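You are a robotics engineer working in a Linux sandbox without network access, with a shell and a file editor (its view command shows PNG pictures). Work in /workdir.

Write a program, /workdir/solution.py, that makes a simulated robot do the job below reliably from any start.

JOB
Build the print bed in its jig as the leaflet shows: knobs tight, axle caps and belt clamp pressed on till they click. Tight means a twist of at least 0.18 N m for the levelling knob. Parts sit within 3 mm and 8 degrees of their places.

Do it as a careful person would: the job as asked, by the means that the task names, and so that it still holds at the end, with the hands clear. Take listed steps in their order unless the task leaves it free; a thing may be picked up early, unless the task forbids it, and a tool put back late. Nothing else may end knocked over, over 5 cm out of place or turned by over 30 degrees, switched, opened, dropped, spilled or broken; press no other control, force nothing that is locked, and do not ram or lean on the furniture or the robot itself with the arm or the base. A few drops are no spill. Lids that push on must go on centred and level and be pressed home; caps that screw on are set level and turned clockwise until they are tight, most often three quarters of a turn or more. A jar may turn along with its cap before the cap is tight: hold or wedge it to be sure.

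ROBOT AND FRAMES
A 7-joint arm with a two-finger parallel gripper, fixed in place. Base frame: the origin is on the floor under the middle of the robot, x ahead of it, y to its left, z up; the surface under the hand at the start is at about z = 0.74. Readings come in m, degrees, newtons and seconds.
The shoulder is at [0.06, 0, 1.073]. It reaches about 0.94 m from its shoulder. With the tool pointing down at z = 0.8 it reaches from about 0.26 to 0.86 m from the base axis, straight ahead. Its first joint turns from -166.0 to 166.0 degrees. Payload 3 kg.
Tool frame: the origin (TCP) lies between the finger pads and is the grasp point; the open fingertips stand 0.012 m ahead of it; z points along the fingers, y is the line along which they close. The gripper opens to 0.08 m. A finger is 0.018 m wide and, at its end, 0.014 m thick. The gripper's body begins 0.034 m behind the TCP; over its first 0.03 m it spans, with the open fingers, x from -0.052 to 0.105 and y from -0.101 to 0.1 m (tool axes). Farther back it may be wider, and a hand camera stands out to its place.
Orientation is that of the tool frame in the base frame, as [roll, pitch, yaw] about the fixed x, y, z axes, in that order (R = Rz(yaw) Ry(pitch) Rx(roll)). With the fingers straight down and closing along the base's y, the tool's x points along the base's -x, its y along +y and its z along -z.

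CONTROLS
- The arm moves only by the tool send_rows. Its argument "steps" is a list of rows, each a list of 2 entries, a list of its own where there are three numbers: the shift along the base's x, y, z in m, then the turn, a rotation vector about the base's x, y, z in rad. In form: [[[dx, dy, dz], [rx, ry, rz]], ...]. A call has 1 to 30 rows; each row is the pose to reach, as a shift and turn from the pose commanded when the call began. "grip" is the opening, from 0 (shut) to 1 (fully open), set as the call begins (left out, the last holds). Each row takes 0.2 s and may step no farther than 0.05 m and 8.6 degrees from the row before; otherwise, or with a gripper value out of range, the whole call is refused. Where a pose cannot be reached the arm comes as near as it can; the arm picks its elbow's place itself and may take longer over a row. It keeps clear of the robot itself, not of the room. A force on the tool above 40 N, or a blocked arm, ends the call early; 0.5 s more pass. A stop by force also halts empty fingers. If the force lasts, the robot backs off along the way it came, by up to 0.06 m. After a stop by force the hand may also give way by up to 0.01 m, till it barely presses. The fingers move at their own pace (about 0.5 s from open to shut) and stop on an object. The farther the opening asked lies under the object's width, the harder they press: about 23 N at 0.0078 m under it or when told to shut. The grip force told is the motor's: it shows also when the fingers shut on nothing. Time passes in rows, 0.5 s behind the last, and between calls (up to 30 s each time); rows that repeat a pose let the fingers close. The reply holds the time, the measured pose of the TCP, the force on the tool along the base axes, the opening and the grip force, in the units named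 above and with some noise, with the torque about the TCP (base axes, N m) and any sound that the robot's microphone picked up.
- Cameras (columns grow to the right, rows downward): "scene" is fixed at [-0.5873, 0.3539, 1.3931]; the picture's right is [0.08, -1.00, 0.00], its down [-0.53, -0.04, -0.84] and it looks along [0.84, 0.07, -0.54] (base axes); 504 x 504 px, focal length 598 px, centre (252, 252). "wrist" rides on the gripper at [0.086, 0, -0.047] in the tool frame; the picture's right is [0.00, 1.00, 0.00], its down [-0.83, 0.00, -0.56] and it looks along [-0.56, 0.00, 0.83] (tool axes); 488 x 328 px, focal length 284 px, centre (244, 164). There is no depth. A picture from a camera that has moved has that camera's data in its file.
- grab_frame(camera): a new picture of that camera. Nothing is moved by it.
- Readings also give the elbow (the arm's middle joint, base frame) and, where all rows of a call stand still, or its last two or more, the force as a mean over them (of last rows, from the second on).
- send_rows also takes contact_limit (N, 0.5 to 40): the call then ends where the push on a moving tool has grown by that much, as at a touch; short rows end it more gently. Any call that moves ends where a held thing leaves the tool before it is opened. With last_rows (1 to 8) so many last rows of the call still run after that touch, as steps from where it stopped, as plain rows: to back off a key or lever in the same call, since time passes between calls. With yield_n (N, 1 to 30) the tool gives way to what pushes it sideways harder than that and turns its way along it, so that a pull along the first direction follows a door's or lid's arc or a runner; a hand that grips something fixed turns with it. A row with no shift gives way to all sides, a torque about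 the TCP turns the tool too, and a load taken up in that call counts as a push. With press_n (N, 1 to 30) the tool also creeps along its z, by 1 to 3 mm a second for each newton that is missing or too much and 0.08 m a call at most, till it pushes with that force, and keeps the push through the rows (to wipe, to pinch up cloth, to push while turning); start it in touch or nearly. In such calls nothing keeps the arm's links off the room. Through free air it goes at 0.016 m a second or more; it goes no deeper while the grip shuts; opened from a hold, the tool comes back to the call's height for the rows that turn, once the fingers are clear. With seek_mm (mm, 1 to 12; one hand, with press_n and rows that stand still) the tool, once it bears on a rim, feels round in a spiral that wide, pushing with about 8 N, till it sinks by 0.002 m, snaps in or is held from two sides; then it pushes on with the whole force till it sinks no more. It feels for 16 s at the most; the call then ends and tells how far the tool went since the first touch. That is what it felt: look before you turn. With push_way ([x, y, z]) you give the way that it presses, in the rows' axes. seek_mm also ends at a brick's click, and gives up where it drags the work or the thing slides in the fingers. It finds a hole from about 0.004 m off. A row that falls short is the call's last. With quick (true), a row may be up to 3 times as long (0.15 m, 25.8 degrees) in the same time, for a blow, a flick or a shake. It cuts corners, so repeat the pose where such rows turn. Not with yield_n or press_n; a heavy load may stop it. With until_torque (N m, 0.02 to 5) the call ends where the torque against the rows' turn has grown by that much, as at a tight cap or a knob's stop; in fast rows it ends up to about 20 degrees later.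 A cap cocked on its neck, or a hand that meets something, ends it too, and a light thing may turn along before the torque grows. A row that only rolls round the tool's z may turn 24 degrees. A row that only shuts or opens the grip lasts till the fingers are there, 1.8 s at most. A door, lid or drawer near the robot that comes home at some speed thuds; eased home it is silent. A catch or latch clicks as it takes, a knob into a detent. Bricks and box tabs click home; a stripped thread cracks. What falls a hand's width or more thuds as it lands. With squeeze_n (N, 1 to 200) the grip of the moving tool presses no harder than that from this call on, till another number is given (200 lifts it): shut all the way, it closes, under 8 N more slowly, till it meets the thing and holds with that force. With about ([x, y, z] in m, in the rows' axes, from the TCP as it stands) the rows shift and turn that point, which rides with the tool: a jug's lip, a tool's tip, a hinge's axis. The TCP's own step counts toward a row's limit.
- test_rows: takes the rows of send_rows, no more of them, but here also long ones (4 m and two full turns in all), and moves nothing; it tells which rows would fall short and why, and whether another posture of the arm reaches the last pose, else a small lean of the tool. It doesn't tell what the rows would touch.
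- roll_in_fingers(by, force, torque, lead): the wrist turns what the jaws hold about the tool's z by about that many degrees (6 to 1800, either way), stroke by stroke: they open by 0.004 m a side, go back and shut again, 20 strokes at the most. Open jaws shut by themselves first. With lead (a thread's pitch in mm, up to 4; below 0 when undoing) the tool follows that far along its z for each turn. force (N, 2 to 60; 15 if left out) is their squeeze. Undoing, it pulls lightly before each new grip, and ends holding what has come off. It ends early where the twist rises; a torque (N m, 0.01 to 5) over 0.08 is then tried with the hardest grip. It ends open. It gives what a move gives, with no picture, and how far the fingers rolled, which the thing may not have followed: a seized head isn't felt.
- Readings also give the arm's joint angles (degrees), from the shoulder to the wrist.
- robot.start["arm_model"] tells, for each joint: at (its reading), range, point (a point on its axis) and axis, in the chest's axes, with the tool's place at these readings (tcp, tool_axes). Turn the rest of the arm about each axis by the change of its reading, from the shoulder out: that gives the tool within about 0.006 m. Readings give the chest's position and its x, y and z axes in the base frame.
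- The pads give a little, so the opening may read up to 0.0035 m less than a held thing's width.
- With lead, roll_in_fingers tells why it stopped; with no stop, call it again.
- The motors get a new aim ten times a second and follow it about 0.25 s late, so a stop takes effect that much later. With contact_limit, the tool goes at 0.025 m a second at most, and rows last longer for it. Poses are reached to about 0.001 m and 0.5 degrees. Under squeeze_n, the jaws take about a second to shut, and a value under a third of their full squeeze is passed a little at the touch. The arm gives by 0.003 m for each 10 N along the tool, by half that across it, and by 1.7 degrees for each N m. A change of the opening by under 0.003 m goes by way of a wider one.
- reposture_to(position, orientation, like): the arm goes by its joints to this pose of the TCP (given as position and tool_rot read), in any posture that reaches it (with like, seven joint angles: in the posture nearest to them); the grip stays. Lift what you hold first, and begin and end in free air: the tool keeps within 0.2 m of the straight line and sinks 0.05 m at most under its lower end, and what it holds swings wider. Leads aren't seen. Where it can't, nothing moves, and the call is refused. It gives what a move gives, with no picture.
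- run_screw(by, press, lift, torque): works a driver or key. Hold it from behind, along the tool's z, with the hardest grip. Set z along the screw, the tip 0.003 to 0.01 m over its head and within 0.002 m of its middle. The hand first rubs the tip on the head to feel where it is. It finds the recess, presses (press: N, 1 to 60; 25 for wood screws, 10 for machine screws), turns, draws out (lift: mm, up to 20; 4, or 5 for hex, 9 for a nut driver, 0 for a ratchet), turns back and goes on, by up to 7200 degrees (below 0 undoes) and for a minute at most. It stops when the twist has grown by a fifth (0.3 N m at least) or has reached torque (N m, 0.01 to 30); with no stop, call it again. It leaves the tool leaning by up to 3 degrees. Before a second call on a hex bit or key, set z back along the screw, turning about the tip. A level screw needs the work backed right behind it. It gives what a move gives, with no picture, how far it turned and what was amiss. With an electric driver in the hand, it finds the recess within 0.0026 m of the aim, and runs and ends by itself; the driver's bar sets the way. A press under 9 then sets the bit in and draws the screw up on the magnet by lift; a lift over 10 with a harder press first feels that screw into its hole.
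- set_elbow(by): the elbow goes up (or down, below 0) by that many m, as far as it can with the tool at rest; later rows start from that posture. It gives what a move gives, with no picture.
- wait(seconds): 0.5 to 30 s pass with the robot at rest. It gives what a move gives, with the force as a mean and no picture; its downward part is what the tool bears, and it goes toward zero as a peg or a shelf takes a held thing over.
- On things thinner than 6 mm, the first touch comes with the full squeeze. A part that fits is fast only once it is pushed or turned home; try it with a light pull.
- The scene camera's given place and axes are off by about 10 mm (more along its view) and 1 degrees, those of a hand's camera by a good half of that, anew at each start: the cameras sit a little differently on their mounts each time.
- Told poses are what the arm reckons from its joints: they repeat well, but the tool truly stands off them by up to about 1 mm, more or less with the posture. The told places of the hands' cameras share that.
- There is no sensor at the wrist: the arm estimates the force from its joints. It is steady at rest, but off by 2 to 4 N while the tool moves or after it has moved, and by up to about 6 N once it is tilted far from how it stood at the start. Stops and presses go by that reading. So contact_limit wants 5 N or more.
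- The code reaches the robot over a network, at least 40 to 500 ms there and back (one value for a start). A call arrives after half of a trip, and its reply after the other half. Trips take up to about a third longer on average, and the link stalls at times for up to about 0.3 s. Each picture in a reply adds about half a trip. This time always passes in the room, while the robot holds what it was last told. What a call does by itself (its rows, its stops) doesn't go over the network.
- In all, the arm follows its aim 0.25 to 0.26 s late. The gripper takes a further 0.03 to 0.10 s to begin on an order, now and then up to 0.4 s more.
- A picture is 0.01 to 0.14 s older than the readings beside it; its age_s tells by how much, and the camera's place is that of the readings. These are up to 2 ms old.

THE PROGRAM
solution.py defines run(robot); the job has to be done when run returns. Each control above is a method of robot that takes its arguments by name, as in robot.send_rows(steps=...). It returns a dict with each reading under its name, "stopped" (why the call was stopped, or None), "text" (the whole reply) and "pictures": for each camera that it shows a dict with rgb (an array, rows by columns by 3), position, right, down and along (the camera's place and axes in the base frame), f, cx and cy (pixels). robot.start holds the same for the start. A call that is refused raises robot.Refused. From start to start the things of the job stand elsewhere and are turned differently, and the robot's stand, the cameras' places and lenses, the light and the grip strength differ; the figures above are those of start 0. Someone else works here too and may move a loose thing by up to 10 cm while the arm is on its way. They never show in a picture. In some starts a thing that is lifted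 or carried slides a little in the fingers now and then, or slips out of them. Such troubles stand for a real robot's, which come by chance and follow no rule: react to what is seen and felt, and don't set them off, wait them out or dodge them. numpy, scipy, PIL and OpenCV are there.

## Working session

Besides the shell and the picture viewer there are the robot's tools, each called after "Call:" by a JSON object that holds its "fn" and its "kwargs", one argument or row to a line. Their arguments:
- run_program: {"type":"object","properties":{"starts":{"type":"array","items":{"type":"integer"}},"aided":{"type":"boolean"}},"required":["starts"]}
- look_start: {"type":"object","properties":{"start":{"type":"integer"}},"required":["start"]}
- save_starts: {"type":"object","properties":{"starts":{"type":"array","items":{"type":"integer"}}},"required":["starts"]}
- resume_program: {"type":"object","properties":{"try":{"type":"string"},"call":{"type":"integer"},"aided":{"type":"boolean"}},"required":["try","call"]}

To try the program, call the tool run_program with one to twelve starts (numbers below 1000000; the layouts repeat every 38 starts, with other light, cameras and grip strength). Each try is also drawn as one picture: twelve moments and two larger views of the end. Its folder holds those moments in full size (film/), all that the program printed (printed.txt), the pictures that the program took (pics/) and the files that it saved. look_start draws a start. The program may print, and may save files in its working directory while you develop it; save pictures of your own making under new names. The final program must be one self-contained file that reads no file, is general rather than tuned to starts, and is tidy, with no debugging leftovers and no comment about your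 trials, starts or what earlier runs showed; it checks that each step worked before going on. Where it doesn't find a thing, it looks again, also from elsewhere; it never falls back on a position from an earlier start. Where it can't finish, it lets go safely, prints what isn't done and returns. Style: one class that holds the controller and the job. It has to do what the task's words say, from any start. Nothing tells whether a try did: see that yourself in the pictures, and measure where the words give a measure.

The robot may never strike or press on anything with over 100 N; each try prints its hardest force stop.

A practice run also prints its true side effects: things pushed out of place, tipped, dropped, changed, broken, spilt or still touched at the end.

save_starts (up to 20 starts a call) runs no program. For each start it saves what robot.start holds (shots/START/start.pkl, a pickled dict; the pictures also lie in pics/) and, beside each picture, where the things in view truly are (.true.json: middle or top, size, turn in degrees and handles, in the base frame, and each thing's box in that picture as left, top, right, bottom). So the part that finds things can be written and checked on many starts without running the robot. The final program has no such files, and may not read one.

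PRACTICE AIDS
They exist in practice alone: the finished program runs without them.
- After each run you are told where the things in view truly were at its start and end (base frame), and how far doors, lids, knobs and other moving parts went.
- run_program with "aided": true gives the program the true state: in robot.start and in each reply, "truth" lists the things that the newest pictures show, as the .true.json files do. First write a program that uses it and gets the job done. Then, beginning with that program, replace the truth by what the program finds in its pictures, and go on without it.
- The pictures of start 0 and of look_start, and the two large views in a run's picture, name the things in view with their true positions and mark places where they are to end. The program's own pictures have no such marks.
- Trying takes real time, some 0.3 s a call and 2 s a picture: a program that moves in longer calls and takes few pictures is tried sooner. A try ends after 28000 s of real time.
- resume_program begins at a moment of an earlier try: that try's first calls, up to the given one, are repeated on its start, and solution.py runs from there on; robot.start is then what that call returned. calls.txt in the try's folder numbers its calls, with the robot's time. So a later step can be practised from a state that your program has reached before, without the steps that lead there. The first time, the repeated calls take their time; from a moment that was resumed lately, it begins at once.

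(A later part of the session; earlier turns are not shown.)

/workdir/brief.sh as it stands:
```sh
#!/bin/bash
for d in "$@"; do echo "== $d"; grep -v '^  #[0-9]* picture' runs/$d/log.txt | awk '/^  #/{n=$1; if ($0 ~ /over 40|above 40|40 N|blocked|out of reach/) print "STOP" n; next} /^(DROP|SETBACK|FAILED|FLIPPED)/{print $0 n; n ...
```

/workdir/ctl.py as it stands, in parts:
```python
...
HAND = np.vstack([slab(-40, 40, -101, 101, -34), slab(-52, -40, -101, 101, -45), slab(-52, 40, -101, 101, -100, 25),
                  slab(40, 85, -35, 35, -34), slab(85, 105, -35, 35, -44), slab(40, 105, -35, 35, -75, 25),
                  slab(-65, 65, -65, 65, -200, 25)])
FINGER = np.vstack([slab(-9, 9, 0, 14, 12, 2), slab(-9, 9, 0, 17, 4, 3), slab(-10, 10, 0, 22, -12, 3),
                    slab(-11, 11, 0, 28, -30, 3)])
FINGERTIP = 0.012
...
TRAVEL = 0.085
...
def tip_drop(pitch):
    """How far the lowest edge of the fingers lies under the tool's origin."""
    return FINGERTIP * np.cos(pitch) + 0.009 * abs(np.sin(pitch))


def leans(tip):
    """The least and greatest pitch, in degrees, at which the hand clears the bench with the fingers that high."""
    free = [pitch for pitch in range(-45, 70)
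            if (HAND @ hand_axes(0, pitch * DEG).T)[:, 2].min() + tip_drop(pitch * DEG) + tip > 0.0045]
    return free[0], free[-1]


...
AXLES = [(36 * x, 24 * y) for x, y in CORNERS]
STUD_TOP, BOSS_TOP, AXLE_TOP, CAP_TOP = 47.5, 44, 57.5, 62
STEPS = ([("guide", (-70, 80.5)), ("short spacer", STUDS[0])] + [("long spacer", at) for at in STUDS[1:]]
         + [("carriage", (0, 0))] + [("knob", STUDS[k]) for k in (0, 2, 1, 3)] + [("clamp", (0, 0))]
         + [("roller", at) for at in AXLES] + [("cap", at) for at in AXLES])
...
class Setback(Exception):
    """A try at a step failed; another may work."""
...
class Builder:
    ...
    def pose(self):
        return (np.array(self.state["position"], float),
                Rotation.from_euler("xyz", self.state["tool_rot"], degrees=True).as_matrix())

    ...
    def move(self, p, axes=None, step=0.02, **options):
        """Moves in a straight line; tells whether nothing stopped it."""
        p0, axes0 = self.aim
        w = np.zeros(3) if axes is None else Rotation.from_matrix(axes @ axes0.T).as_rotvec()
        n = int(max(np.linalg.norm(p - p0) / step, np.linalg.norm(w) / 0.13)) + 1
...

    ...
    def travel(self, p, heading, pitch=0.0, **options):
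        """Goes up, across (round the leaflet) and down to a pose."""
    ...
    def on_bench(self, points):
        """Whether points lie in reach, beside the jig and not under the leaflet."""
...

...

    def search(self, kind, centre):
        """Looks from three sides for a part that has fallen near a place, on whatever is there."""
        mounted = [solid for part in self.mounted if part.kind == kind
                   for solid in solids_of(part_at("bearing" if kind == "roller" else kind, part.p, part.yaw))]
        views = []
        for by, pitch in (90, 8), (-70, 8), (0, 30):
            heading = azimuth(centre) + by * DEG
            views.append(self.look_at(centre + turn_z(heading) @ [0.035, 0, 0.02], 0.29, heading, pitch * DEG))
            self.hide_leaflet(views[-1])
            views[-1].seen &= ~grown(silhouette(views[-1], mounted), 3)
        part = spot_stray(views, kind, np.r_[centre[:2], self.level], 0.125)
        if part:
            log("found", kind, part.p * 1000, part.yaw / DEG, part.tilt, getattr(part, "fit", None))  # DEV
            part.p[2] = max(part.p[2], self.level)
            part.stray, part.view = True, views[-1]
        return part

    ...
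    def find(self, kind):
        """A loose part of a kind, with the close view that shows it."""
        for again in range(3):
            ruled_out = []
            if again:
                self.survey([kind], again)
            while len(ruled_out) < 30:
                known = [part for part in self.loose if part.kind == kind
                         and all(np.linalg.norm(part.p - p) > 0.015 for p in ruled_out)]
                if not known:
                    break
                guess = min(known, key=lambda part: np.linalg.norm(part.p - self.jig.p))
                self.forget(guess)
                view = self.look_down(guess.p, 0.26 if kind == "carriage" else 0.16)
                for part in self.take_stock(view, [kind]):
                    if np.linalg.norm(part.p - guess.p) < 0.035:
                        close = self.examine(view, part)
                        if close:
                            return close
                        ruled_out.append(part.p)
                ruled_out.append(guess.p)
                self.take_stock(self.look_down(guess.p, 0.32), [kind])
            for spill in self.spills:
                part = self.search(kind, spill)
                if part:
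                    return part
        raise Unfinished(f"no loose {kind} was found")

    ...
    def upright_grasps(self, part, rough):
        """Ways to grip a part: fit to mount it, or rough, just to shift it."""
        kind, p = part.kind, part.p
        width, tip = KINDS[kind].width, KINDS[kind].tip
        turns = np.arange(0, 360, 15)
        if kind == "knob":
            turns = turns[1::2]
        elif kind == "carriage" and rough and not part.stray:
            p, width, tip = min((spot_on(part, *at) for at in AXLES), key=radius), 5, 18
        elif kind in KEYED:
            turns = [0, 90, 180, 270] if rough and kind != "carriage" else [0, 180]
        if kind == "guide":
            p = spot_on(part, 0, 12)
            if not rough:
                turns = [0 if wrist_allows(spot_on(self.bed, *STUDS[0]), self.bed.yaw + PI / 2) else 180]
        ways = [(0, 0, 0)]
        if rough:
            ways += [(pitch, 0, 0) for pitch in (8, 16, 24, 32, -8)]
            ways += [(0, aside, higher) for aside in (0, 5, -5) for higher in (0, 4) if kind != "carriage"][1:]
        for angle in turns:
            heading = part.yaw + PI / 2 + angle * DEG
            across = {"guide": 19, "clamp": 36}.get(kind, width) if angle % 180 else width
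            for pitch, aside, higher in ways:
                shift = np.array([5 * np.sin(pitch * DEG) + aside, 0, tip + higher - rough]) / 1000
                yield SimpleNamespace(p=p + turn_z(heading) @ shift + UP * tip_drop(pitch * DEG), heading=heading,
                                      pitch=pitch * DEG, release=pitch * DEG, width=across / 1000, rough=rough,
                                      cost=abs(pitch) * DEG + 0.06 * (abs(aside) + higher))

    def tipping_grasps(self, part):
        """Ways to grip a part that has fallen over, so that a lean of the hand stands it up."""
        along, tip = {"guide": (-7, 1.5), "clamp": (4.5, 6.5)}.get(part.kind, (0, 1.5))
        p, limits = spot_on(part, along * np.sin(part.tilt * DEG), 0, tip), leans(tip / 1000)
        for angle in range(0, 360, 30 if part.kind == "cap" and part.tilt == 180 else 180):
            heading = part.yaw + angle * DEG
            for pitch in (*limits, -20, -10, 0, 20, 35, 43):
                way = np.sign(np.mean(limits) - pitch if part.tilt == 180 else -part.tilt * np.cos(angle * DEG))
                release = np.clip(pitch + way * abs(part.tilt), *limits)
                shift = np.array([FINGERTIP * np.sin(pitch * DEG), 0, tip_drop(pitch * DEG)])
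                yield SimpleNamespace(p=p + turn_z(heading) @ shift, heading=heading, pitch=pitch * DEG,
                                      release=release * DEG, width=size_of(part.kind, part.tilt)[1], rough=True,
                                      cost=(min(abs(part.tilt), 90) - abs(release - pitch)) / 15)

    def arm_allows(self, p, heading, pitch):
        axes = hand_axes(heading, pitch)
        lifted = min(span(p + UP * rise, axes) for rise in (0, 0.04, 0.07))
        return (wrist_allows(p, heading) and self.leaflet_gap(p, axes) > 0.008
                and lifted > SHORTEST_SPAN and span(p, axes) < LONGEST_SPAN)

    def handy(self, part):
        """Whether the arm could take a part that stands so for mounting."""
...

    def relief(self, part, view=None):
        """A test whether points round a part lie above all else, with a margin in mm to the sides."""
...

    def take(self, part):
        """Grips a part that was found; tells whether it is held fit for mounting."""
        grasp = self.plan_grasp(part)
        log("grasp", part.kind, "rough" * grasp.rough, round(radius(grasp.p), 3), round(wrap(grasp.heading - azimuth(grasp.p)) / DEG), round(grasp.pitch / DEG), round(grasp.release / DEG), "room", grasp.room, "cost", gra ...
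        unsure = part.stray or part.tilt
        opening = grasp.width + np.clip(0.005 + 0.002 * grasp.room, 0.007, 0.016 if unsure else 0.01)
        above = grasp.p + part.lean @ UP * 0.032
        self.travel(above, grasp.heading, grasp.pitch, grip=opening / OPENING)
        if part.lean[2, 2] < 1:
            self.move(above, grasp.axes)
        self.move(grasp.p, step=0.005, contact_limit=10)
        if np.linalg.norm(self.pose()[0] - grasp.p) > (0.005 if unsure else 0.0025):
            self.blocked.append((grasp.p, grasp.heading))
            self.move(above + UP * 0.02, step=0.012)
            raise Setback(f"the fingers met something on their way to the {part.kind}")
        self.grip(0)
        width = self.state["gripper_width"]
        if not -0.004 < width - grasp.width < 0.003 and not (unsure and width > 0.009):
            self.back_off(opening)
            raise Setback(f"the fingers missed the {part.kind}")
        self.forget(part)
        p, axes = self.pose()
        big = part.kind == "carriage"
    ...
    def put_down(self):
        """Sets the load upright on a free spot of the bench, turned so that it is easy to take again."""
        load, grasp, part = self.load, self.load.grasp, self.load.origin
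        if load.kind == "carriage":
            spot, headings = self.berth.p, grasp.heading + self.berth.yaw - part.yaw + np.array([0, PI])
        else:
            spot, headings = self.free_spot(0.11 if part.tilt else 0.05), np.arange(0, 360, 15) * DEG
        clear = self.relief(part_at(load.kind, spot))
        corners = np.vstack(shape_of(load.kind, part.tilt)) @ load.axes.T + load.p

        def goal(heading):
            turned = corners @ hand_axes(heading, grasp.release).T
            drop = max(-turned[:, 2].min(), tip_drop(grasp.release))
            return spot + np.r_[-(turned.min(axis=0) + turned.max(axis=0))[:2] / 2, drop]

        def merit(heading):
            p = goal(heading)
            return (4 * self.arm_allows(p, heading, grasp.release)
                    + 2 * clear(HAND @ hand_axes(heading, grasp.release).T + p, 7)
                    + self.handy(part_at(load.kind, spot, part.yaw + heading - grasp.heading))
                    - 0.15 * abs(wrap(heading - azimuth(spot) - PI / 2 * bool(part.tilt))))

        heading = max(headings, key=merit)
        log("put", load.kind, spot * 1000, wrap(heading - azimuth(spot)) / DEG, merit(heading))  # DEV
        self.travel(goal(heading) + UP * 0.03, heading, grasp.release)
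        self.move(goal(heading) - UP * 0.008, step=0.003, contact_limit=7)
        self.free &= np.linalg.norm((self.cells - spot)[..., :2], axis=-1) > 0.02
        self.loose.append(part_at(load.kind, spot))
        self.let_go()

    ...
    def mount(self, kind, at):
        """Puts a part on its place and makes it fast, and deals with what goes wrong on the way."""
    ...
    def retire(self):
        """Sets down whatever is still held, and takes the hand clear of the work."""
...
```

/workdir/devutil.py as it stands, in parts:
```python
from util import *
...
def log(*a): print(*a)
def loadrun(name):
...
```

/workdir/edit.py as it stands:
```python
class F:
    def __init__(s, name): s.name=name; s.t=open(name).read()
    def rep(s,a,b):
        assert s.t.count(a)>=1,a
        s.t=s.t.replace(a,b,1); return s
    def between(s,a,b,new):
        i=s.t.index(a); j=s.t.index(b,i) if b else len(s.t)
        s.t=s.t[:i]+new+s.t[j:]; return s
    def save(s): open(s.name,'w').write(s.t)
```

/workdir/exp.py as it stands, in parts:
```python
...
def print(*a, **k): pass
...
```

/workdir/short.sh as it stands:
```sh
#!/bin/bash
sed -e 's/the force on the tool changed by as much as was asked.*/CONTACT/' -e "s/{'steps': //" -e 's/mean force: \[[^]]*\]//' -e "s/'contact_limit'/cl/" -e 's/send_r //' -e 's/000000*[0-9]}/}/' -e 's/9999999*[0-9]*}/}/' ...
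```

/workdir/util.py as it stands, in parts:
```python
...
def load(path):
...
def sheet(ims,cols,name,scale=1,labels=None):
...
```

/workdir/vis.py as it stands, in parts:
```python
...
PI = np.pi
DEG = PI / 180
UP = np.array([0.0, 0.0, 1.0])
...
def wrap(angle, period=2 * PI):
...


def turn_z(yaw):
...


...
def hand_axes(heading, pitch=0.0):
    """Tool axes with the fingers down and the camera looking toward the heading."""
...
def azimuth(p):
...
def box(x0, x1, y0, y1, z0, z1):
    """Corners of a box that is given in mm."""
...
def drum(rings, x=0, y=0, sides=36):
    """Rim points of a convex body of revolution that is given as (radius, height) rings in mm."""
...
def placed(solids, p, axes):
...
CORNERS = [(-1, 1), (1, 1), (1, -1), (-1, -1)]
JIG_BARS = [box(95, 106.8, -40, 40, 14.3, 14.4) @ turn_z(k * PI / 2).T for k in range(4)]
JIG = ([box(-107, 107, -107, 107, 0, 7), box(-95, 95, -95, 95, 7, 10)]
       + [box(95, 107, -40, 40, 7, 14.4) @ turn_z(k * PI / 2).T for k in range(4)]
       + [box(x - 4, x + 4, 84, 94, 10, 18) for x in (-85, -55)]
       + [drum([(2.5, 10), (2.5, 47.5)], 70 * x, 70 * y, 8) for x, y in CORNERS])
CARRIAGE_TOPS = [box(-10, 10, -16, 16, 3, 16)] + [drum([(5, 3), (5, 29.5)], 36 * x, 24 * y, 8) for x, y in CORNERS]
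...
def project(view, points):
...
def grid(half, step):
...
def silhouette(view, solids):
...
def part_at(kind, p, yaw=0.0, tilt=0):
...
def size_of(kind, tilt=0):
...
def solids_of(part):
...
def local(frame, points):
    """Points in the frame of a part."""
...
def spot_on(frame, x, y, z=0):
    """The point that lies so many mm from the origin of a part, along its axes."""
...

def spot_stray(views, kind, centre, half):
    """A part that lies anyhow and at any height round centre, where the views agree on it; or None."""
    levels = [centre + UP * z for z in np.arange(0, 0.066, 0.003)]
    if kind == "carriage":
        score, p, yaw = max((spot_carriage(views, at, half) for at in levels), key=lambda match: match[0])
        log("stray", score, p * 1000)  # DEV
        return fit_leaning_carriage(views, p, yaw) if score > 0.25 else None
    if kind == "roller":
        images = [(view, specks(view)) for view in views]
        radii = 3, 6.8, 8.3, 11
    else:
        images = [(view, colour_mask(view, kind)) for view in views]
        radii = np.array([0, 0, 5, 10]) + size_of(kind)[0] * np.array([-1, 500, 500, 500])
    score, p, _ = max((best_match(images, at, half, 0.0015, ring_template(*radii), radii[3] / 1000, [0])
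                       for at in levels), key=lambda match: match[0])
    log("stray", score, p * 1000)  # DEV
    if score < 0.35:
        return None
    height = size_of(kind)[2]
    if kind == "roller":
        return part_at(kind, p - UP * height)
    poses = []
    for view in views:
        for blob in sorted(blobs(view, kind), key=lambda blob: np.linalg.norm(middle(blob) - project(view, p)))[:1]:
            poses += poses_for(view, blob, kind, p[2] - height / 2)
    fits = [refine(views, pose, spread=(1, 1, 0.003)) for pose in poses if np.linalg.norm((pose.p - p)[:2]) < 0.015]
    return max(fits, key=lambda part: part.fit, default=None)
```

```bash
cd /workdir && cat > t20.py <<'E'
from devutil import *
import re
for name in sys.argv[1:]:
    B,V,D=loadrun(name)
    L=open(f'runs/{name}/log.txt').read().split('\n')
    last_drop=-99
    for i,l in enumerate(L):
        if l.startswith('DROP'): last_drop=i
        if l.startswith('SETBACK') and 'slipped' in l and i-last_drop>8:
            m=[x for x in L[i-6:i] if x.startswith('  #') and '->' in x]
            for x in m[:-2][-2:]:
                p=np.array(eval(re.search(r'-> (\[.*?\])',x)[1]))
                print(name,l[8:22],x.split()[0],local(B.jig,p)*1000, re.search(r'w[\d.]+',x)[0], x.split(']')[-1][:90])
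E
python3 t20.py 017_start11 017_start20 013_start0 013_start14 013_start17 013_start29
```

```text
017_start11 the long space #249 [ 491.99 -130.33   16.46] w0.0148 
017_start11 the long space #250 [ 493.63 -123.9    82.56] w0.0  stopped in row 9: the held thing left the tool; the commanded pose is now the measured on
017_start11 the roller sli #518 [273.13 -50.72  15.16] w0.023 
017_start11 the roller sli #519 [ 63.46 -28.26  87.86] w0.0  stopped in row 18: the held thing left the tool; the commanded pose is now the measured o
017_start11 the cap slippe #762 [-225.65 -157.35   14.76] w0.014  stops so far: 6, the hardest at 50 N
017_start11 the cap slippe #763 [-76.59 -17.65  87.16] w0.0  stops so far: 6, the hardest at 50 N stopped in row 14: the held thing left the tool; the
017_start20 the guide slip #62 [-178.5    12.39   20.01] w0.0213 
017_start20 the guide slip #63 [-69.69  93.2   77.91] w0.0  stopped in row 13: the held thing left the tool; the commanded pose is now the measured o
017_start20 the roller sli #430 [233.61  17.46  15.21] w0.0228 
017_start20 the roller sli #431 [181.35  18.56  51.51] w0.0  stopped in row 8: the held thing left the tool; the commanded pose is now the measured on
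017_start20 the cap slippe #647 [399.06 -84.41  14.51] w0.0138 
017_start20 the cap slippe #648 [172.53 -52.99  50.81] w0.0  stopped in row 15: the held thing left the tool; the commanded pose is now the measured o
013_start0 the short spac #43 [-206.75 -148.2    46.74] w0.0264 
013_start0 the short spac #44 [-206.12 -148.42   15.74] w0.0264 
013_start29 the roller sli #384 [ 97.26 172.59  46.71] w0.0338 
013_start29 the roller sli #385 [ 97.06 172.49  14.81] w0.0338 
```

```bash
cd /workdir && cat > t21.py <<'E'
from devutil import *
import re
ims=[];labs=[]
for name in sys.argv[1:]:
    B,V,D=loadrun(name)
    L=open(f'runs/{name}/log.txt').read().split('\n')
    seen=[]
    for i,l in enumerate(L):
        if l.startswith('  #') and 'picture' in l: k=int(l.split()[-1])
        if l.startswith('stray'): sc=l.split()[1]
        if l.startswith('found'):
            p=np.array([float(a) for a in re.search(r'\[(.*?)\]',l)[1].split()])/1000
            if any(np.linalg.norm(p-q)<0.006 for q in seen): continue
            seen.append(p)
            v=V(k); u=project(v,p+UP*0.006).round().astype(int)
            im=np.pad(v.rgb.astype(np.uint8),((40,40),(40,40),(0,0)))[u[1]+8:u[1]+72,u[0]+8:u[0]+72]
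            if im.shape[:2]!=(64,64): continue
            ims.append(im); labs.append(f"{len(ims)} {l.split()[1][:4]}")
            print(len(ims),name[-2:],k,l.split()[1],np.round(local(B.jig,p)*1000),sc,l.split()[-2:])
sheet(ims,10,'a',2.4,labs)
E
python3 t21.py 017_start11 017_start20 017_start33
```

```text
1 11 28 short [-51.  88.  11.] 0.43 ['90', '0.511']
2 11 31 short [-60.  91.   1.] 0.484 ['90', '0.589']
3 11 34 short [-59.  91.  -8.] 0.465 ['90', '0.517']
4 11 47 long [47. 83. 11.] 0.93 ['0', '0.915']
5 11 52 long [  6. 144.   0.] 0.382 ['0', '0.0']
6 11 87 carriage [ 1.  1. 29.] 0.546 ['0', '0.857']
7 11 119 roller [-30.  76.  10.] 0.703 ['0', 'None']
8 11 153 roller [58. 30. 10.] 0.559 ['0', 'None']
9 11 197 cap [ 10. -83.   7.] 0.351 ['0', '0.417']
10 11 200 cap [ 10. -90.  -7.] 0.355 ['0', '0.444']
11 11 203 cap [ 47. -59.  -5.] 0.363 ['0', '0.272']
12 11 240 cap [ -6. -68.   8.] 0.884 ['0', '0.747']
13 11 254 cap [  5. -63.  31.] 0.357 ['0', '0.367']
14 11 257 cap [ 23. -66.  39.] 0.361 ['0', '0.368']
15 20 26 guide [-122.   37.   -1.] 0.746 ['0', '0.784']
16 20 36 short [-30.  96.  15.] 0.934 ['0', '0.934']
17 20 41 short [-172.    3.    1.] 0.574 ['0', '0.964']
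18 20 61 carriage [-54.   2.  14.] 0.591 ['0', '0.978']
19 20 86 clamp [ 24. 181.   1.] 0.585 ['90', '0.992']
20 20 129 roller [-21.  85.  -2.] 0.361 ['0', 'None']
21 33 19 guide [-51.  33.  12.] 0.734 ['0', '0.91']
22 33 35 short [-88. 136.  -1.] 0.664 ['0', '0.933']
23 33 80 carriage [17. 49. 22.] 0.623 ['0', '0.976']
24 33 106 clamp [23. 15. 35.] 0.721 ['62', '0.752']
25 33 119 roller [-67.  11.  10.] 0.874 ['0', 'None']
26 33 133 roller [81. 15. 10.] 0.825 ['0', 'None']
27 33 147 roller [ 36. -24.  37.] 0.903 ['0', 'None']
28 33 153 roller [ 13. -80.  10.] 0.802 ['0', 'None']
29 33 178 cap [14. 29. 31.] 0.979 ['0', '0.814']
30 33 212 cap [ 36. -24.  49.] 0.977 ['0', '0.853']
```

View /workdir/v/a.png

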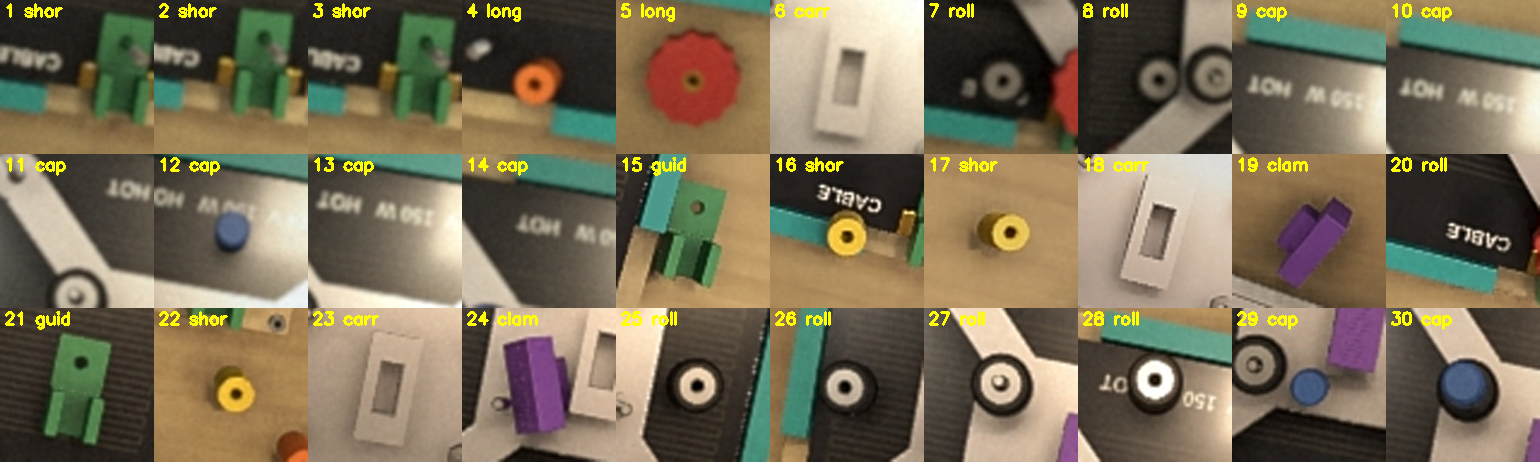

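```bash
cd /workdir && python3 - <<'E'
from edit import F
f=F('vis.py')
f.rep('''def spot_stray(views, kind, centre, half):
    """A part that lies anyhow and at any height round centre, where the views agree on it; or None."""''','''def spot_stray(views, kind, centre, half, least):
    """A part that lies anyhow and at any height round centre, where the views agree that well; or None."""''')
f.rep('''    if score < 0.35:
        return None
    height''','''    if score < least:
        return None
    height''')
f.rep('''    return max(fits, key=lambda part: part.fit, default=None)''','''    return max((part for part in fits if part.fit > least), key=lambda part: part.fit, default=None)''')
f.save()

f=F('ctl.py')
f.rep('''    def search(self, kind, centre):''','''    def search(self, kind, centre, least=0.5):''')
f.rep('''        mounted = [solid for part in self.mounted if part.kind == kind
                   for solid in solids_of(part_at("bearing" if kind == "roller" else kind, part.p, part.yaw))]
''','''        alike = [solid for part in self.mounted if part.kind == kind
                 for solid in solids_of(part_at("bearing" if kind == "roller" else kind, part.p, part.yaw))]
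        alike += placed(BRASS * (kind == "short spacer"), self.jig.p, turn_z(self.jig.yaw))
''')
f.rep('silhouette(views[-1], mounted)','silhouette(views[-1], alike)')
f.rep('self.level], 0.125)','self.level], 0.125, least)')
f.rep('''                part = self.search(kind, spill)''','''                part = self.search(kind, spill, 0.5 - 0.1 * again)''')
f.rep('''for pitch in (8, 16, 24, 32, -8)]''','''for pitch in (8, 16, 24, 32, -8, -16, -24)]''')
f.between('''        along, tip = {"guide"''','    def arm_allows','''        along, tip = {"guide": (-7, 1.5), "clamp": (4.5, 6.5)}.get(part.kind, (0, 1.5))
        size, limits = size_of(part.kind, part.tilt), leans(tip / 1000)
        upside_down_cap = part.kind == "cap" and part.tilt == 180
        for angle in range(0, 360, 30 if upside_down_cap else 90):
            tips = upside_down_cap or angle % 180 == 0
            heading = part.yaw + angle * DEG
            p = spot_on(part, along * np.sin(part.tilt * DEG) * tips, 0, tip)
            for pitch in (*limits, -20, -10, 0, 20, 35, 43):
                way = np.sign(np.mean(limits) - pitch if part.tilt == 180 else -part.tilt * np.cos(angle * DEG))
                release = np.clip(pitch + way * abs(part.tilt) * tips, *limits)
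                shift = np.array([FINGERTIP * np.sin(pitch * DEG), 0, tip_drop(pitch * DEG)])
                yield SimpleNamespace(p=p + turn_z(heading) @ shift, heading=heading, pitch=pitch * DEG,
                                      release=release * DEG, width=size[int(tips)], rough=True,
                                      cost=(min(abs(part.tilt), 90) - abs(release - pitch)) / 25 + abs(pitch) / 500)

''')
f.rep('''        """Ways to grip a part that has fallen over, so that a lean of the hand stands it up."""''','''        """Ways to grip a part that has fallen over: so that a lean of the hand stands it up, or crosswise."""''')
f.rep('''        unsure = part.stray or part.tilt
''','''        if part.stray and grasp.room < 1 and self.rake(part):
            raise Setback(f"the {part.kind} lay where the fingers had no room")
        unsure = part.stray or part.tilt
''')
f.rep('''        above = grasp.p + part.lean @ UP * 0.032
''','''        tight = part.stray or grasp.room < 3
        above = grasp.p + part.lean @ UP * max(0.032, (self.level + TRAVEL - grasp.p[2]) * tight)
''')
f.rep('''            self.move(above + UP * 0.02, step=0.012)
''','''            self.move(above, step=0.012)
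''')
f.rep('''    def take(self, part):''','''    def rake(self, part):
        """Draws a part toward the open bed with the fingertips on its top; tells whether that could be tried."""
        goal = min((spot_on(self.bed, *at) for at in OPEN_BED), key=lambda p: np.linalg.norm(p - part.p))
        way = (goal - part.p) * [1, 1, 0]
        way *= min(1, 0.03 / np.linalg.norm(way))
        size, clear = size_of(part.kind, part.tilt), self.relief(part, part.view)
        options = []
        for heading in np.arange(0, 360, 15) * DEG:
            axes = hand_axes(heading)
            for shift in grid(0.018, 0.003).reshape(-1, 3):
                p = part.p + UP * (size[2] + FINGERTIP) + axes @ shift
                rim = np.linalg.norm(np.maximum(abs(shift[:2]) - [0.007, 0.012], 0)) / min(size[:2])
                body = np.vstack([FINGER, FINGER * [1, -1, 1]]) @ axes.T + p - UP * 0.002
                room = sum(all(clear(body + way * t, margin) for t in (0, 0.3, 0.6, 1)) for margin in (1, 2, 3))
                if rim < 0.35 and room and clear(HAND @ axes.T + p, 7) and self.arm_allows(p, heading, 0):
                    options.append((room - 8 * rim - 20 * np.linalg.norm(shift), heading, p))
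        if not options or self.on_bench(part.p):
            return False
        merit, heading, p = max(options, key=lambda option: option[0])
        log("rake", local(self.jig, part.p) * 1000, (p - part.p) * 1000, way * 1000, merit)  # DEV
        self.travel(np.r_[p[:2], max(p[2] + 0.01, self.level + TRAVEL)], heading, grip=0.0)
        self.move(p - UP * 0.005, step=0.003, contact_limit=7)
        if self.pose()[0][2] < p[2] + 0.004:
            self.move(self.aim[0] + way, step=0.004, contact_limit=15)
        self.move(self.pose()[0] + UP * 0.05, step=0.012)
        return True

    def take(self, part):''')
f.rep('''STUD_TOP, BOSS_TOP''','''OPEN_BED = [(72, 0), (-72, 0), (0, 68), (0, -68)]
STUD_TOP, BOSS_TOP''')
f.save()
f=F('vis.py')
f.rep('''JIG = ([box(-107''','''BRASS = [box(x - 4, x + 4, 84, 94, 10, 18) for x in (-85, -55)]
JIG = ([box(-107''')
f.rep('''       + [box(x - 4, x + 4, 84, 94, 10, 18) for x in (-85, -55)]
       + [drum([(2.5, 10), (2.5, 47.5)], 70 * x, 70 * y, 8) for x, y in CORNERS])''','''       + [drum([(2.5, 10), (2.5, 47.5)], 70 * x, 70 * y, 8) for x, y in CORNERS] + BRASS)''')
f.save()
E
cat > exp_res.py <<'E'
def restore(b, name, n):
    D = _pk.load(open(f"/workdir/runs/{name}/pics.pkl", "rb"))
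    S = _pk.loads(D["states"][n]); S.pop("aim"); vars(b).update(S); b.free = D["free"]
    log("restored", len(b.mounted))
def main(b):
    restore(b, NAME, CALL)
    b.searches_due = 4
    try:
        b.mount(*STEPS[STEP]); log("MOUNTED")
    except Unfinished as e: log("FAILED", e)
    b.retire()
E
for s in 11 20 33; do grep -n "picture\|^MOUNTED\|^FAILED" runs/017_start$s/log.txt | awk -F: '{print $2}' | tr '\n' ' ' | sed 's/ picture [0-9]*//g; s/  */ /g; s/MOUNTED/\nM/g' | awk -v s=$s '(s==11 && NR==12)||(s==20 && NR==8)||(s==33&&NR==16)' | cut -c1-200; done
```

```text
M roller #556 #558 #560 #562 #564 #566 #568 #570 #572 #574 #576 #582 #584 #586 #591 #593 #595 #600 #602 #604 #610 #612 #614 #620 #622 #624 #627 #629 #631 #638 #640 #642 #648 #650 #652 #657 #659 #661 #
M knob #324 #326 #336 #338 #340 #342 #344 #346 #348 #351 #353 #355 #357 #359 #361 #364 #366 #368 #370 #372 #374 #376 #378 #380 #383 #385 #387 #389 #391 #393 #395 #397 #399 #402 #404 #406 #408 #410 #41
M cap #789 #791 #793 #799 #801 #803 #809 #811 #813 #819 #821 #823 #828 #830 #832 #838 #840 #842 #848 #850 #852 #858 #860 #862 #868 #870 #872 #878 #880 #882 #888 #890 #892 #898 #900 #902 #908 #910 #912
```

```bash
cd /workdir && grep "^576 " runs/017_start11/calls.txt; grep "^344 " runs/017_start20/calls.txt; grep "^793 " runs/017_start33/calls.txt
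python3 - <<'E'
from edit import F
f=F('exp_res.py')
f.rep('''    restore(b, NAME, CALL)
''','''    _, NAME, CALL, STEP = min(CASES, key=lambda c: abs(c[0] - b.state["time_s"]))
    restore(b, NAME, CALL)
''')
f.save()
E
t1=$(grep "^576 " runs/017_start11/calls.txt | cut -d' ' -f2); t2=$(grep "^344 " runs/017_start20/calls.txt| cut -d' ' -f2); t3=$(grep "^793 " runs/017_start33/calls.txt| cut -d' ' -f2)
(cat exp_res.py; echo "CASES=[($t1,'017_start11',576,14),($t2,'017_start20',344,10),($t3,'017_start33',793,18)]") > exp.py;  cat vis.py ctl.py dev.py exp.py > solution.py
sed -i 's/over 40|above 40|40 N|blocked|out of reach/passed its limit|blocked/' brief.sh
```

```text
576 1357.8 s grab_frame
344 703.0 s grab_frame
793 2047.8 s grab_frame
```

Call:
{"fn": "resume_program", "kwargs": {
  "try": "017_start11",
  "call": 576,
  "aided": true
}}

```text
start 11: the program ran to its end; ended at 1597 s after 95 calls; force stops 0; side effects: none; picture: runs/018_start11/film.png
truly, at the start (base frame, m): cable guide middle [0.109, 0.561, 0.748], turned 21.0 degrees; long spacer middle [0.269, 0.333, 0.749], turned 3.0 degrees; long spacer middle [0.216, 0.552, 0.749], turned 151.0 degrees; long spacer middle [0.0, 0.638, 0.749], turned -80.0 degrees; short spacer middle [0.193, 0.356, 0.747], turned -167.0 degrees; bed carriage middle [0.179, 0.75, 0.755], turned 132.0 degrees; rail roller middle [0.753, 0.441, 0.745], turned 79.0 degrees; rail roller middle [0.206, 0.495, 0.745], turned -118.0 degrees; rail roller middle [0.528, 0.321, 0.745], turned -95.0 degrees; rail roller middle [0.603, 0.296, 0.745], turned 29.0 degrees; levelling knob middle [0.494, 0.542, 0.745], turned 28.0 degrees; axle cap middle [0.116, 0.492, 0.747], turned -3.0 degrees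; levelling knob middle [0.391, 0.228, 0.745], turned -7.0 degrees; axle cap middle [0.822, 0.33, 0.747], turned -21.0 degrees; levelling knob middle [0.628, 0.427, 0.745], turned 21.0 degrees; axle cap middle [0.573, 0.384, 0.747], turned 154.0 degrees
truly, at the end (base frame, m): cable guide middle [0.396, 0.55, 0.758], turned -46.0 degrees; long spacer middle [0.289, 0.445, 0.759], turned -17.0 degrees; long spacer middle [0.487, 0.443, 0.759], turned 121.0 degrees; long spacer middle [0.387, 0.345, 0.759], turned -125.0 degrees; bed carriage middle [0.387, 0.444, 0.783], turned 134.0 degrees; rail roller middle [0.395, 0.402, 0.783], turned -73.0 degrees; rail roller middle [0.379, 0.486, 0.783], turned -59.0 degrees; rail roller middle [0.43, 0.435, 0.783], turned 132.0 degrees; rail roller middle [0.345, 0.453, 0.783], turned -56.0 degrees; levelling knob middle [0.289, 0.639, 0.745], turned 31.0 degrees; axle cap middle [0.116, 0.492, 0.747], turned -3.0 degrees; levelling knob middle [0.388, 0.543, 0.777], turned -82.0 degrees; axle cap middle [0.822, 0.33, 0.747], turned -21.0 degrees; levelling knob middle [0.628, 0.427, 0.745], turned 21.0 degrees; axle cap middle [0.573, 0.384, 0.747], turned 154.0 degrees; levelling knob middle [0.562, 0.108, 0.745], turned -84.0 degrees
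Trying again: the roller lay where the fingers had no room.
Trying again: the roller lay where the fingers had no room.
Trying again: the roller lay where the fingers had no room.
Trying again: the roller lay where the fingers had no room.
Trying again: the roller slipped out of the fingers.
```

Call:
{"fn": "resume_program", "kwargs": {
  "try": "017_start20",
  "call": 344,
  "aided": true
}}

```text
start 20: the program ran to its end; ended at 867 s after 69 calls; force stops 0; side effects: none; picture: runs/019_start20/film.png
truly, at the start (base frame, m): cable guide middle [-0.009, 0.763, 0.748], turned 161.0 degrees; long spacer middle [-0.02, 0.548, 0.749], turned 130.0 degrees; long spacer middle [0.119, 0.356, 0.749], turned 48.0 degrees; long spacer middle [0.171, 0.506, 0.749], turned -36.0 degrees; short spacer middle [0.039, 0.552, 0.747], turned 13.0 degrees; bed carriage middle [0.121, 0.64, 0.755], turned -53.0 degrees; rail roller middle [0.546, 0.093, 0.745], turned 118.0 degrees; rail roller middle [0.495, 0.292, 0.745], turned 175.0 degrees; rail roller middle [0.526, 0.231, 0.745], turned -72.0 degrees; rail roller middle [0.651, 0.283, 0.745], turned 99.0 degrees; levelling knob middle [0.385, 0.263, 0.745], turned -136.0 degrees; axle cap middle [0.317, 0.242, 0.747], turned 59.0 degrees; levelling knob middle [0.347, 0.623, 0.745], turned 44.0 degrees; axle cap middle [0.144, 0.388, 0.747], turned -51.0 degrees; levelling knob middle [0.736, 0.293, 0.745], turned 10.0 degrees; axle cap middle [0.511, 0.433, 0.747], turned -50.0 degrees
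truly, at the end (base frame, m): cable guide middle [0.325, 0.551, 0.758], turned -46.0 degrees; long spacer middle [0.218, 0.445, 0.759], turned 71.0 degrees; long spacer middle [0.316, 0.345, 0.759], turned 18.0 degrees; long spacer middle [0.416, 0.443, 0.759], turned -66.0 degrees; bed carriage middle [0.316, 0.444, 0.783], turned -46.0 degrees; rail roller middle [0.546, 0.093, 0.745], turned 118.0 degrees; rail roller middle [0.495, 0.292, 0.745], turned 175.0 degrees; rail roller middle [0.526, 0.231, 0.745], turned -72.0 degrees; rail roller middle [0.651, 0.283, 0.745], turned 99.0 degrees; levelling knob middle [0.317, 0.543, 0.777], turned 144.0 degrees; axle cap middle [0.317, 0.242, 0.747], turned 59.0 degrees; levelling knob middle [0.008, 0.557, 0.745], turned 30.0 degrees; axle cap middle [0.144, 0.388, 0.747], turned -51.0 degrees; levelling knob middle [0.736, 0.293, 0.745], turned 10.0 degrees; axle cap middle [0.511, 0.433, 0.747], turned -50.0 degrees; levelling knob middle [0.596, 0.489, 0.745], turned 47.0 degrees
```

Call:
{"fn": "resume_program", "kwargs": {
  "try": "017_start33",
  "call": 793,
  "aided": true
}}

```text
start 33: the program ran to its end; ended at 2782 s after 255 calls; force stops 0; side effects: none; picture: runs/020_start33/film.png
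truly, at the start (base frame, m): cable guide middle [0.361, 0.516, 0.748], turned -110.0 degrees; long spacer middle [0.644, 0.239, 0.749], turned 23.0 degrees; long spacer middle [0.699, 0.214, 0.749], turned -55.0 degrees; long spacer middle [0.364, 0.133, 0.749], turned -118.0 degrees; short spacer middle [0.4, 0.416, 0.747], turned 9.0 degrees; bed carriage middle [0.52, 0.393, 0.755], turned 102.0 degrees; rail roller middle [0.527, 0.245, 0.745], turned 149.0 degrees; rail roller middle [0.377, 0.18, 0.745], turned -19.0 degrees; rail roller middle [0.404, -0.046, 0.745], turned -174.0 degrees; rail roller middle [0.664, -0.106, 0.745], turned -148.0 degrees; levelling knob middle [0.589, -0.194, 0.745], turned 85.0 degrees; axle cap middle [0.377, -0.087, 0.747], turned -99.0 degrees; levelling knob middle [0.682, -0.276, 0.745], turned -29.0 degrees; axle cap middle [0.553, -0.114, 0.747], turned -32.0 degrees; levelling knob middle [0.711, -0.196, 0.745], turned 11.0 degrees; axle cap middle [0.62, -0.079, 0.747], turned -120.0 degrees
truly, at the end (base frame, m): cable guide middle [0.618, 0.16, 0.758], turned -90.0 degrees; long spacer middle [0.608, 0.02, 0.759], turned 9.0 degrees; long spacer middle [0.468, 0.16, 0.759], turned 24.0 degrees; long spacer middle [0.468, 0.019, 0.759], turned 167.0 degrees; short spacer middle [0.608, 0.16, 0.761], turned -53.0 degrees; bed carriage middle [0.538, 0.09, 0.783], turned 90.0 degrees; rail roller middle [0.562, 0.126, 0.783], turned 104.0 degrees; rail roller middle [0.562, 0.054, 0.783], turned 63.0 degrees; rail roller middle [0.514, 0.054, 0.783], turned -172.0 degrees; rail roller middle [0.514, 0.126, 0.783], turned -110.0 degrees; levelling knob middle [0.608, 0.16, 0.777], turned 48.0 degrees; axle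 cap middle [0.514, 0.126, 0.796], turned 109.0 degrees; levelling knob middle [0.682, -0.276, 0.745], turned -29.0 degrees; axle cap middle [0.562, 0.126, 0.796], turned 73.0 degrees; levelling knob middle [0.711, -0.196, 0.745], turned 11.0 degrees; axle cap middle [0.514, 0.054, 0.797], turned 34.0 degrees
Trying again: the cap lay where the fingers had no room.
Trying again: the cap lay where the fingers had no room.
Trying again: the cap lay where the fingers had no room.
Trying again: the cap lay where the fingers had no room.
Trying again: the cap lay where the fingers had no room.
Trying again: the cap lay where the fingers had no room.
Trying again: the cap lay where the fingers had no room.
Trying again: the cap lay where the fingers had no room.
Trying again: the cap lay where the fingers had no room.
Trying again: the cap lay where the fingers had no room.
Trying again: the cap lay where the fingers had no room.
Trying again: the cap lay where the fingers had no room.
```

```bash
cd /workdir; ./brief.sh 019_start20; for r in 018_start11 020_start33; do grep "^rake\|^grasp\|^MOUNT\|^FAIL" runs/$r/log.txt | sed 's/  */ /g' | cut -c1-110; done; grep -A5 -m2 "^rake" runs/020_start33/log.txt | ./short.sh | cut -c1-170;  grep -A4 -m1 "^rake" runs/018_start11/log.txt | ./short.sh | cut -c1-170
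```

```text
== 019_start20
restored 7| found clamp 110.81 90 0.96| seen(t90 f0.94) rough(q-20>-20 r6) seen(t90 f0.90) rough(q0>0 r6) seen(t90 f0.99) rough(q20>20 r5) seen(t90 f0.98) rough(q-31>54 r6) seen(t0 f1.0) g(r6) MOUNTED
real 84.25 cpu 6.89| 
grasp roller rough 0.577 -3 8 8 room -1 cost 0.14
rake [57.81 29.6 10.1 ] [ -4.24 -12.73 22.9 ] [-10.32 -28.17 -0. ] 2.732
grasp roller rough 0.572 -17 8 8 room -1 cost 0.14
rake [59.92 25.35 10.1 ] [ 3. -5.2 22.9] [-10.23 -27.51 -0. ] 2.88
grasp roller rough 0.57 -17 8 8 room -1 cost 0.14
rake [59.91 23.23 10.1 ] [ 3. -5.2 22.9] [ -8.73 -26.01 -0. ] 2.88
grasp roller rough 0.569 -17 8 8 room -1 cost 0.14
rake [60.97 22.16 10.1 ] [ 4.1 -1.1 22.9] [ -8.73 -24.51 -0. ] 2.915
grasp roller rough 0.564 73 0 0 room 2 cost 0.3
grasp roller 0.57 -6 0 0 room 6 cost 0.0
grasp roller 0.562 -6 0 0 room 6 cost 0.0
MOUNTED
grasp cap rough 0.512 -24 0 0 room -1 cost 0.0
rake [14.52 28.83 31.48] [ 3. 9. 25.] [28.26 10.08 -0. ] 2.81
grasp cap rough 0.537 4 8 8 room -1 cost 0.14
rake [-11.77 48.62 12.57] [ 6. 0. 25.] [ 18.81 -12.6 -0. ] 2.88
grasp cap rough 0.536 4 0 0 room -1 cost 0.0
rake [-10.84 48.3 15.29] [ 6. 0. 25.] [ 19.13 -11.67 -0. ] 2.88
grasp cap rough 0.527 4 0 0 room -1 cost 0.24
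rake [-11.44 39.33 11.94] [12. -3. 25.] [ 27.5 -11.98 -0. ] -0.914
grasp cap rough 0.53 64 -28 50 room -1 cost 0.536
rake [-9.25 45.35 9.88] [ 6. 0. 27.] [ 22.07 -10.07 -0. ] 1.88
grasp cap rough 0.539 64 50 -28 room -1 cost 0.58
rake [-7.26 48.83 10.47] [ 6. 0. 27.] [18.58 -8.09 -0. ] 2.88
grasp cap rough 0.539 64 50 -28 room -1 cost 0.58
rake [-7.35 48.62 10.36] [ 6. 0. 27.] [18.79 -8.18 -0. ] 2.88
grasp cap rough 0.539 65 50 -28 room -1 cost 0.58
rake [-7.47 48.91 9.87] [ 6. 0. 27.] [18.5 -8.3 -0. ] 2.88
grasp cap rough 0.533 67 -28 50 room -1 cost 0.536
rake [-7.06 48.75 10.07] [ 6. 0. 27.] [18.66 -7.89 -0. ] 2.88
grasp cap rough 0.544 -24 20 20 room -1 cost 3.64
rake [-4.7 53.86 9.66] [ 0. 0. 27.] [13.54 -5.54 -0. ] 3.0
grasp cap rough 0.536 65 -28 50 room -1 cost 0.536
rake [-3.64 52.77 9.51] [ 0. 0. 27.] [14.63 -4.48 -0. ] 3.0
grasp cap rough 0.543 -23 20 20 room -1 cost 3.64
rake [-3.59 53.45 10.19] [ 0. 0. 27.] [13.95 -4.43 -0. ] 3.0
grasp cap rough 0.546 -24 20 20 room 2 cost 3.64
grasp cap rough 0.632 -180 -28 50 room 6 cost 0.536
grasp cap 0.673 5 0 0 room 6 cost 0.0
MOUNTED
rake [14.52 28.83 31.48] [ 3.  9. 25.] [28.26 10.08 -0.  ] 2.81
  #7 t2070 (10, [-28.6, -22.8, -146.5]), 'grip': 0.0} -> [0.5698, 0.085, 0.8255] F[-1.7, 0.1, -1.0] Tz0.05 w0.0 J[-20, 23, 27, 133, -22, 28, 25]
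  #8 t2074 (12, [-0.1, -0.1, -33.5]), cl: 7} -> [0.5699, 0.085, 0.7975] F[-2.3, 0.1, 1.0] Tz0.03 w0.0 J[-18, 27, 24, 132, -26, 26, 28] stopped in row 12: CONTACT
  #9 t2076 (8, [28.3, 10.1, 0.0]), cl: 15} -> [0.5976, 0.0954, 0.7967] F[-1.5, -0.6, -1.0] Tz0.06 w0.0 J[-16, 30, 24, 126, -26, 28, 28]
  #10 t2078 (5, [-0.3, 0.6, 49.2])} -> [0.5968, 0.0951, 0.8461] F[-0.6, -0.2, -1.7] Tz0.04 w0.0 J[-19, 24, 28, 128, -20, 33, 24]
SETBACK the cap lay where the fingers had no room
--
rake [-11.77  48.62  12.57] [ 6.  0. 25.] [ 18.81 -12.6   -0.  ] 2.88
  #74 t2250 (10, [-6.0, -5.6, -146.2]), 'grip': 0.0} -> [0.5924, 0.1019, 0.8257] F[-2.4, -0.5, -0.5] Tz0.04 w0.0 J[-28, 29, 37, 127, -32, 34, 33]
  #75 t2254 (18, [-0.0, 0.1, -52.5]), cl: 7} -> [0.5928, 0.1022, 0.7737] F[-0.8, -0.4, 0.6] Tz0.06 w0.0 J[-23, 36, 30, 124, -38, 29, 37]
  #76 t2256 (6, [18.8, -12.6, 0.0]), cl: 15} -> [0.611, 0.0895, 0.773] F[-2.7, 0.3, -1.1] Tz0.01 w0.0 J[-23, 38, 30, 121, -37, 31, 34]
  #77 t2258 (5, [-0.2, 0.0, 49.9])} -> [0.6105, 0.0894, 0.823] F[-2.0, 0.8, -0.5] Tz0.0 w0.0 J[-27, 31, 35, 124, -32, 34, 31]
SETBACK the cap lay where the fingers had no room
rake [57.81 29.6  10.1 ] [ -4.24 -12.73  22.9 ] [-10.32 -28.17  -0.  ] 2.732
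  #17 t1401 (17, [4.8, -39.1, -146.8]), 'grip': 0.0} -> [0.4445, 0.4125, 0.8251] F[0.7, 1.1, 2.1] Tz0.28 w0.0 J[22, 28, 24, 123, -20, 32, -74]
  #18 t1406 (20, [0.0, -0.1, -57.1]), cl: 7} -> [0.4445, 0.4128, 0.7734] F[2.0, 0.5, 2.2] Tz0.18 w0.0 J[25, 35, 20, 122, -24, 27, -72] stopped in row 20: CONTACT
  #19 t1408 (8, [-10.3, -28.2, 0.0]), cl: 15} -> [0.4341, 0.3838, 0.7733] F[2.6, 1.2, 0.7] Tz0.21 w0.0 J[23, 32, 20, 127, -25, 24, -72]
  #20 t1410 (5, [-0.1, -0.3, 49.9])} -> [0.434, 0.3831, 0.8236] F[0.9, 1.4, -0.4] Tz0.02 w0.0 J[20, 25, 24, 129, -20, 29, -75]
```

```bash
cd /workdir && python3 - <<'E'
from edit import F
f=F('ctl.py')
f.between('''        upside_down_cap = part.kind''','    def arm_allows','''        for angle in np.arange(0, 360, 15):
            skew = 0 if part.kind == "cap" and part.tilt == 180 else angle % 180 * DEG
            heading, width = part.yaw + angle * DEG, size[:2] @ np.abs([np.sin(skew), np.cos(skew)])
            p = spot_on(part, along * np.sin(part.tilt * DEG) * (not skew), 0, tip)
            for pitch, aside in [(0, 5), (0, -5)] + [(pitch, 0) for pitch in (*limits, -20, -10, 0, 20, 35, 43)]:
                way = np.sign(np.mean(limits) - pitch if part.tilt == 180 else -part.tilt * np.cos(angle * DEG))
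                release = pitch if skew else np.clip(pitch + way * abs(part.tilt), *limits)
                shift = np.array([FINGERTIP * np.sin(pitch * DEG) + aside / 1000, 0, tip_drop(pitch * DEG)])
                cost = ((min(abs(part.tilt), 90) - abs(release - pitch)) / 25 + abs(pitch) / 500
                        + 0.06 * abs(aside) + 0.7 * abs(np.sin(2 * skew)))
                yield SimpleNamespace(p=p + turn_z(heading) @ shift, heading=heading, pitch=pitch * DEG,
                                      release=release * DEG, width=width, rough=True, cost=cost)

''')
f.rep('stands it up, or crosswise."""','stands it up, or to shift it."""')
f.rep('''        for shift in grid(0.018''','''        for shift in grid(0.018''') if False else None
f.between('''        options = []
        for heading in np.arange(0, 360, 15) * DEG:
            axes = hand_axes(heading)
            for shift''','''        if not options or self.on_bench''','''        fingers, options = np.vstack([FINGER, FINGER * [1, -1, 1]]), []
        for shift in grid(0.018, 0.003).reshape(-1, 3):
            off = np.linalg.norm(np.maximum(abs(shift[:2]) - [0.007, 0.012], 0)) / min(size[:2])
            for heading in np.arange(0, 360, 15) * DEG if off < 0.35 else ():
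                axes = hand_axes(heading)
                p = part.p + UP * (size[2] + FINGERTIP) + axes @ shift
                room = sum(all(clear(fingers @ axes.T + p + way * t - UP * 0.002, margin) for t in (0, 0.3, 0.6, 1))
                           for margin in (1, 2, 3))
                if room and clear(HAND @ axes.T + p, 7) and self.arm_allows(p, heading, 0):
                    options.append((room - 8 * off - 20 * np.linalg.norm(shift), heading, p))
''')
f.rep('''            self.move(self.aim[0] + way, step=0.004, contact_limit=15)
''','''            self.move(self.pose()[0] - UP * 0.002)
            self.move(self.aim[0] + way, step=0.004, contact_limit=15)
''')
f.between('''            p = goal(heading)
            return (4 *''','''        heading = max(headings''','''            p, yaw = goal(heading), part.yaw + heading - grasp.heading
            awry = wrap(yaw - azimuth(spot) - PI / 2, PI) if part.tilt else wrap(heading - azimuth(spot))
            return (4 * self.arm_allows(p, heading, grasp.release)
                    + 2 * clear(HAND @ hand_axes(heading, grasp.release).T + p, 7)
                    + self.handy(part_at(load.kind, spot, yaw)) - 0.15 * abs(awry))

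''')
f.save()
E
echo 'def main(b): b.run()' > exp.py; cat vis.py ctl.py dev.py exp.py > solution.py; python3 -c "
import ast;ast.parse(open('/workdir/solution.py').read())"; cp vis.py vis_v2.py; cp ctl.py ctl_v2.py; nproc; df -h /workdir | tail -1
```

```text
2
/dev/vda        252G  2.6G   79G   4% /
```

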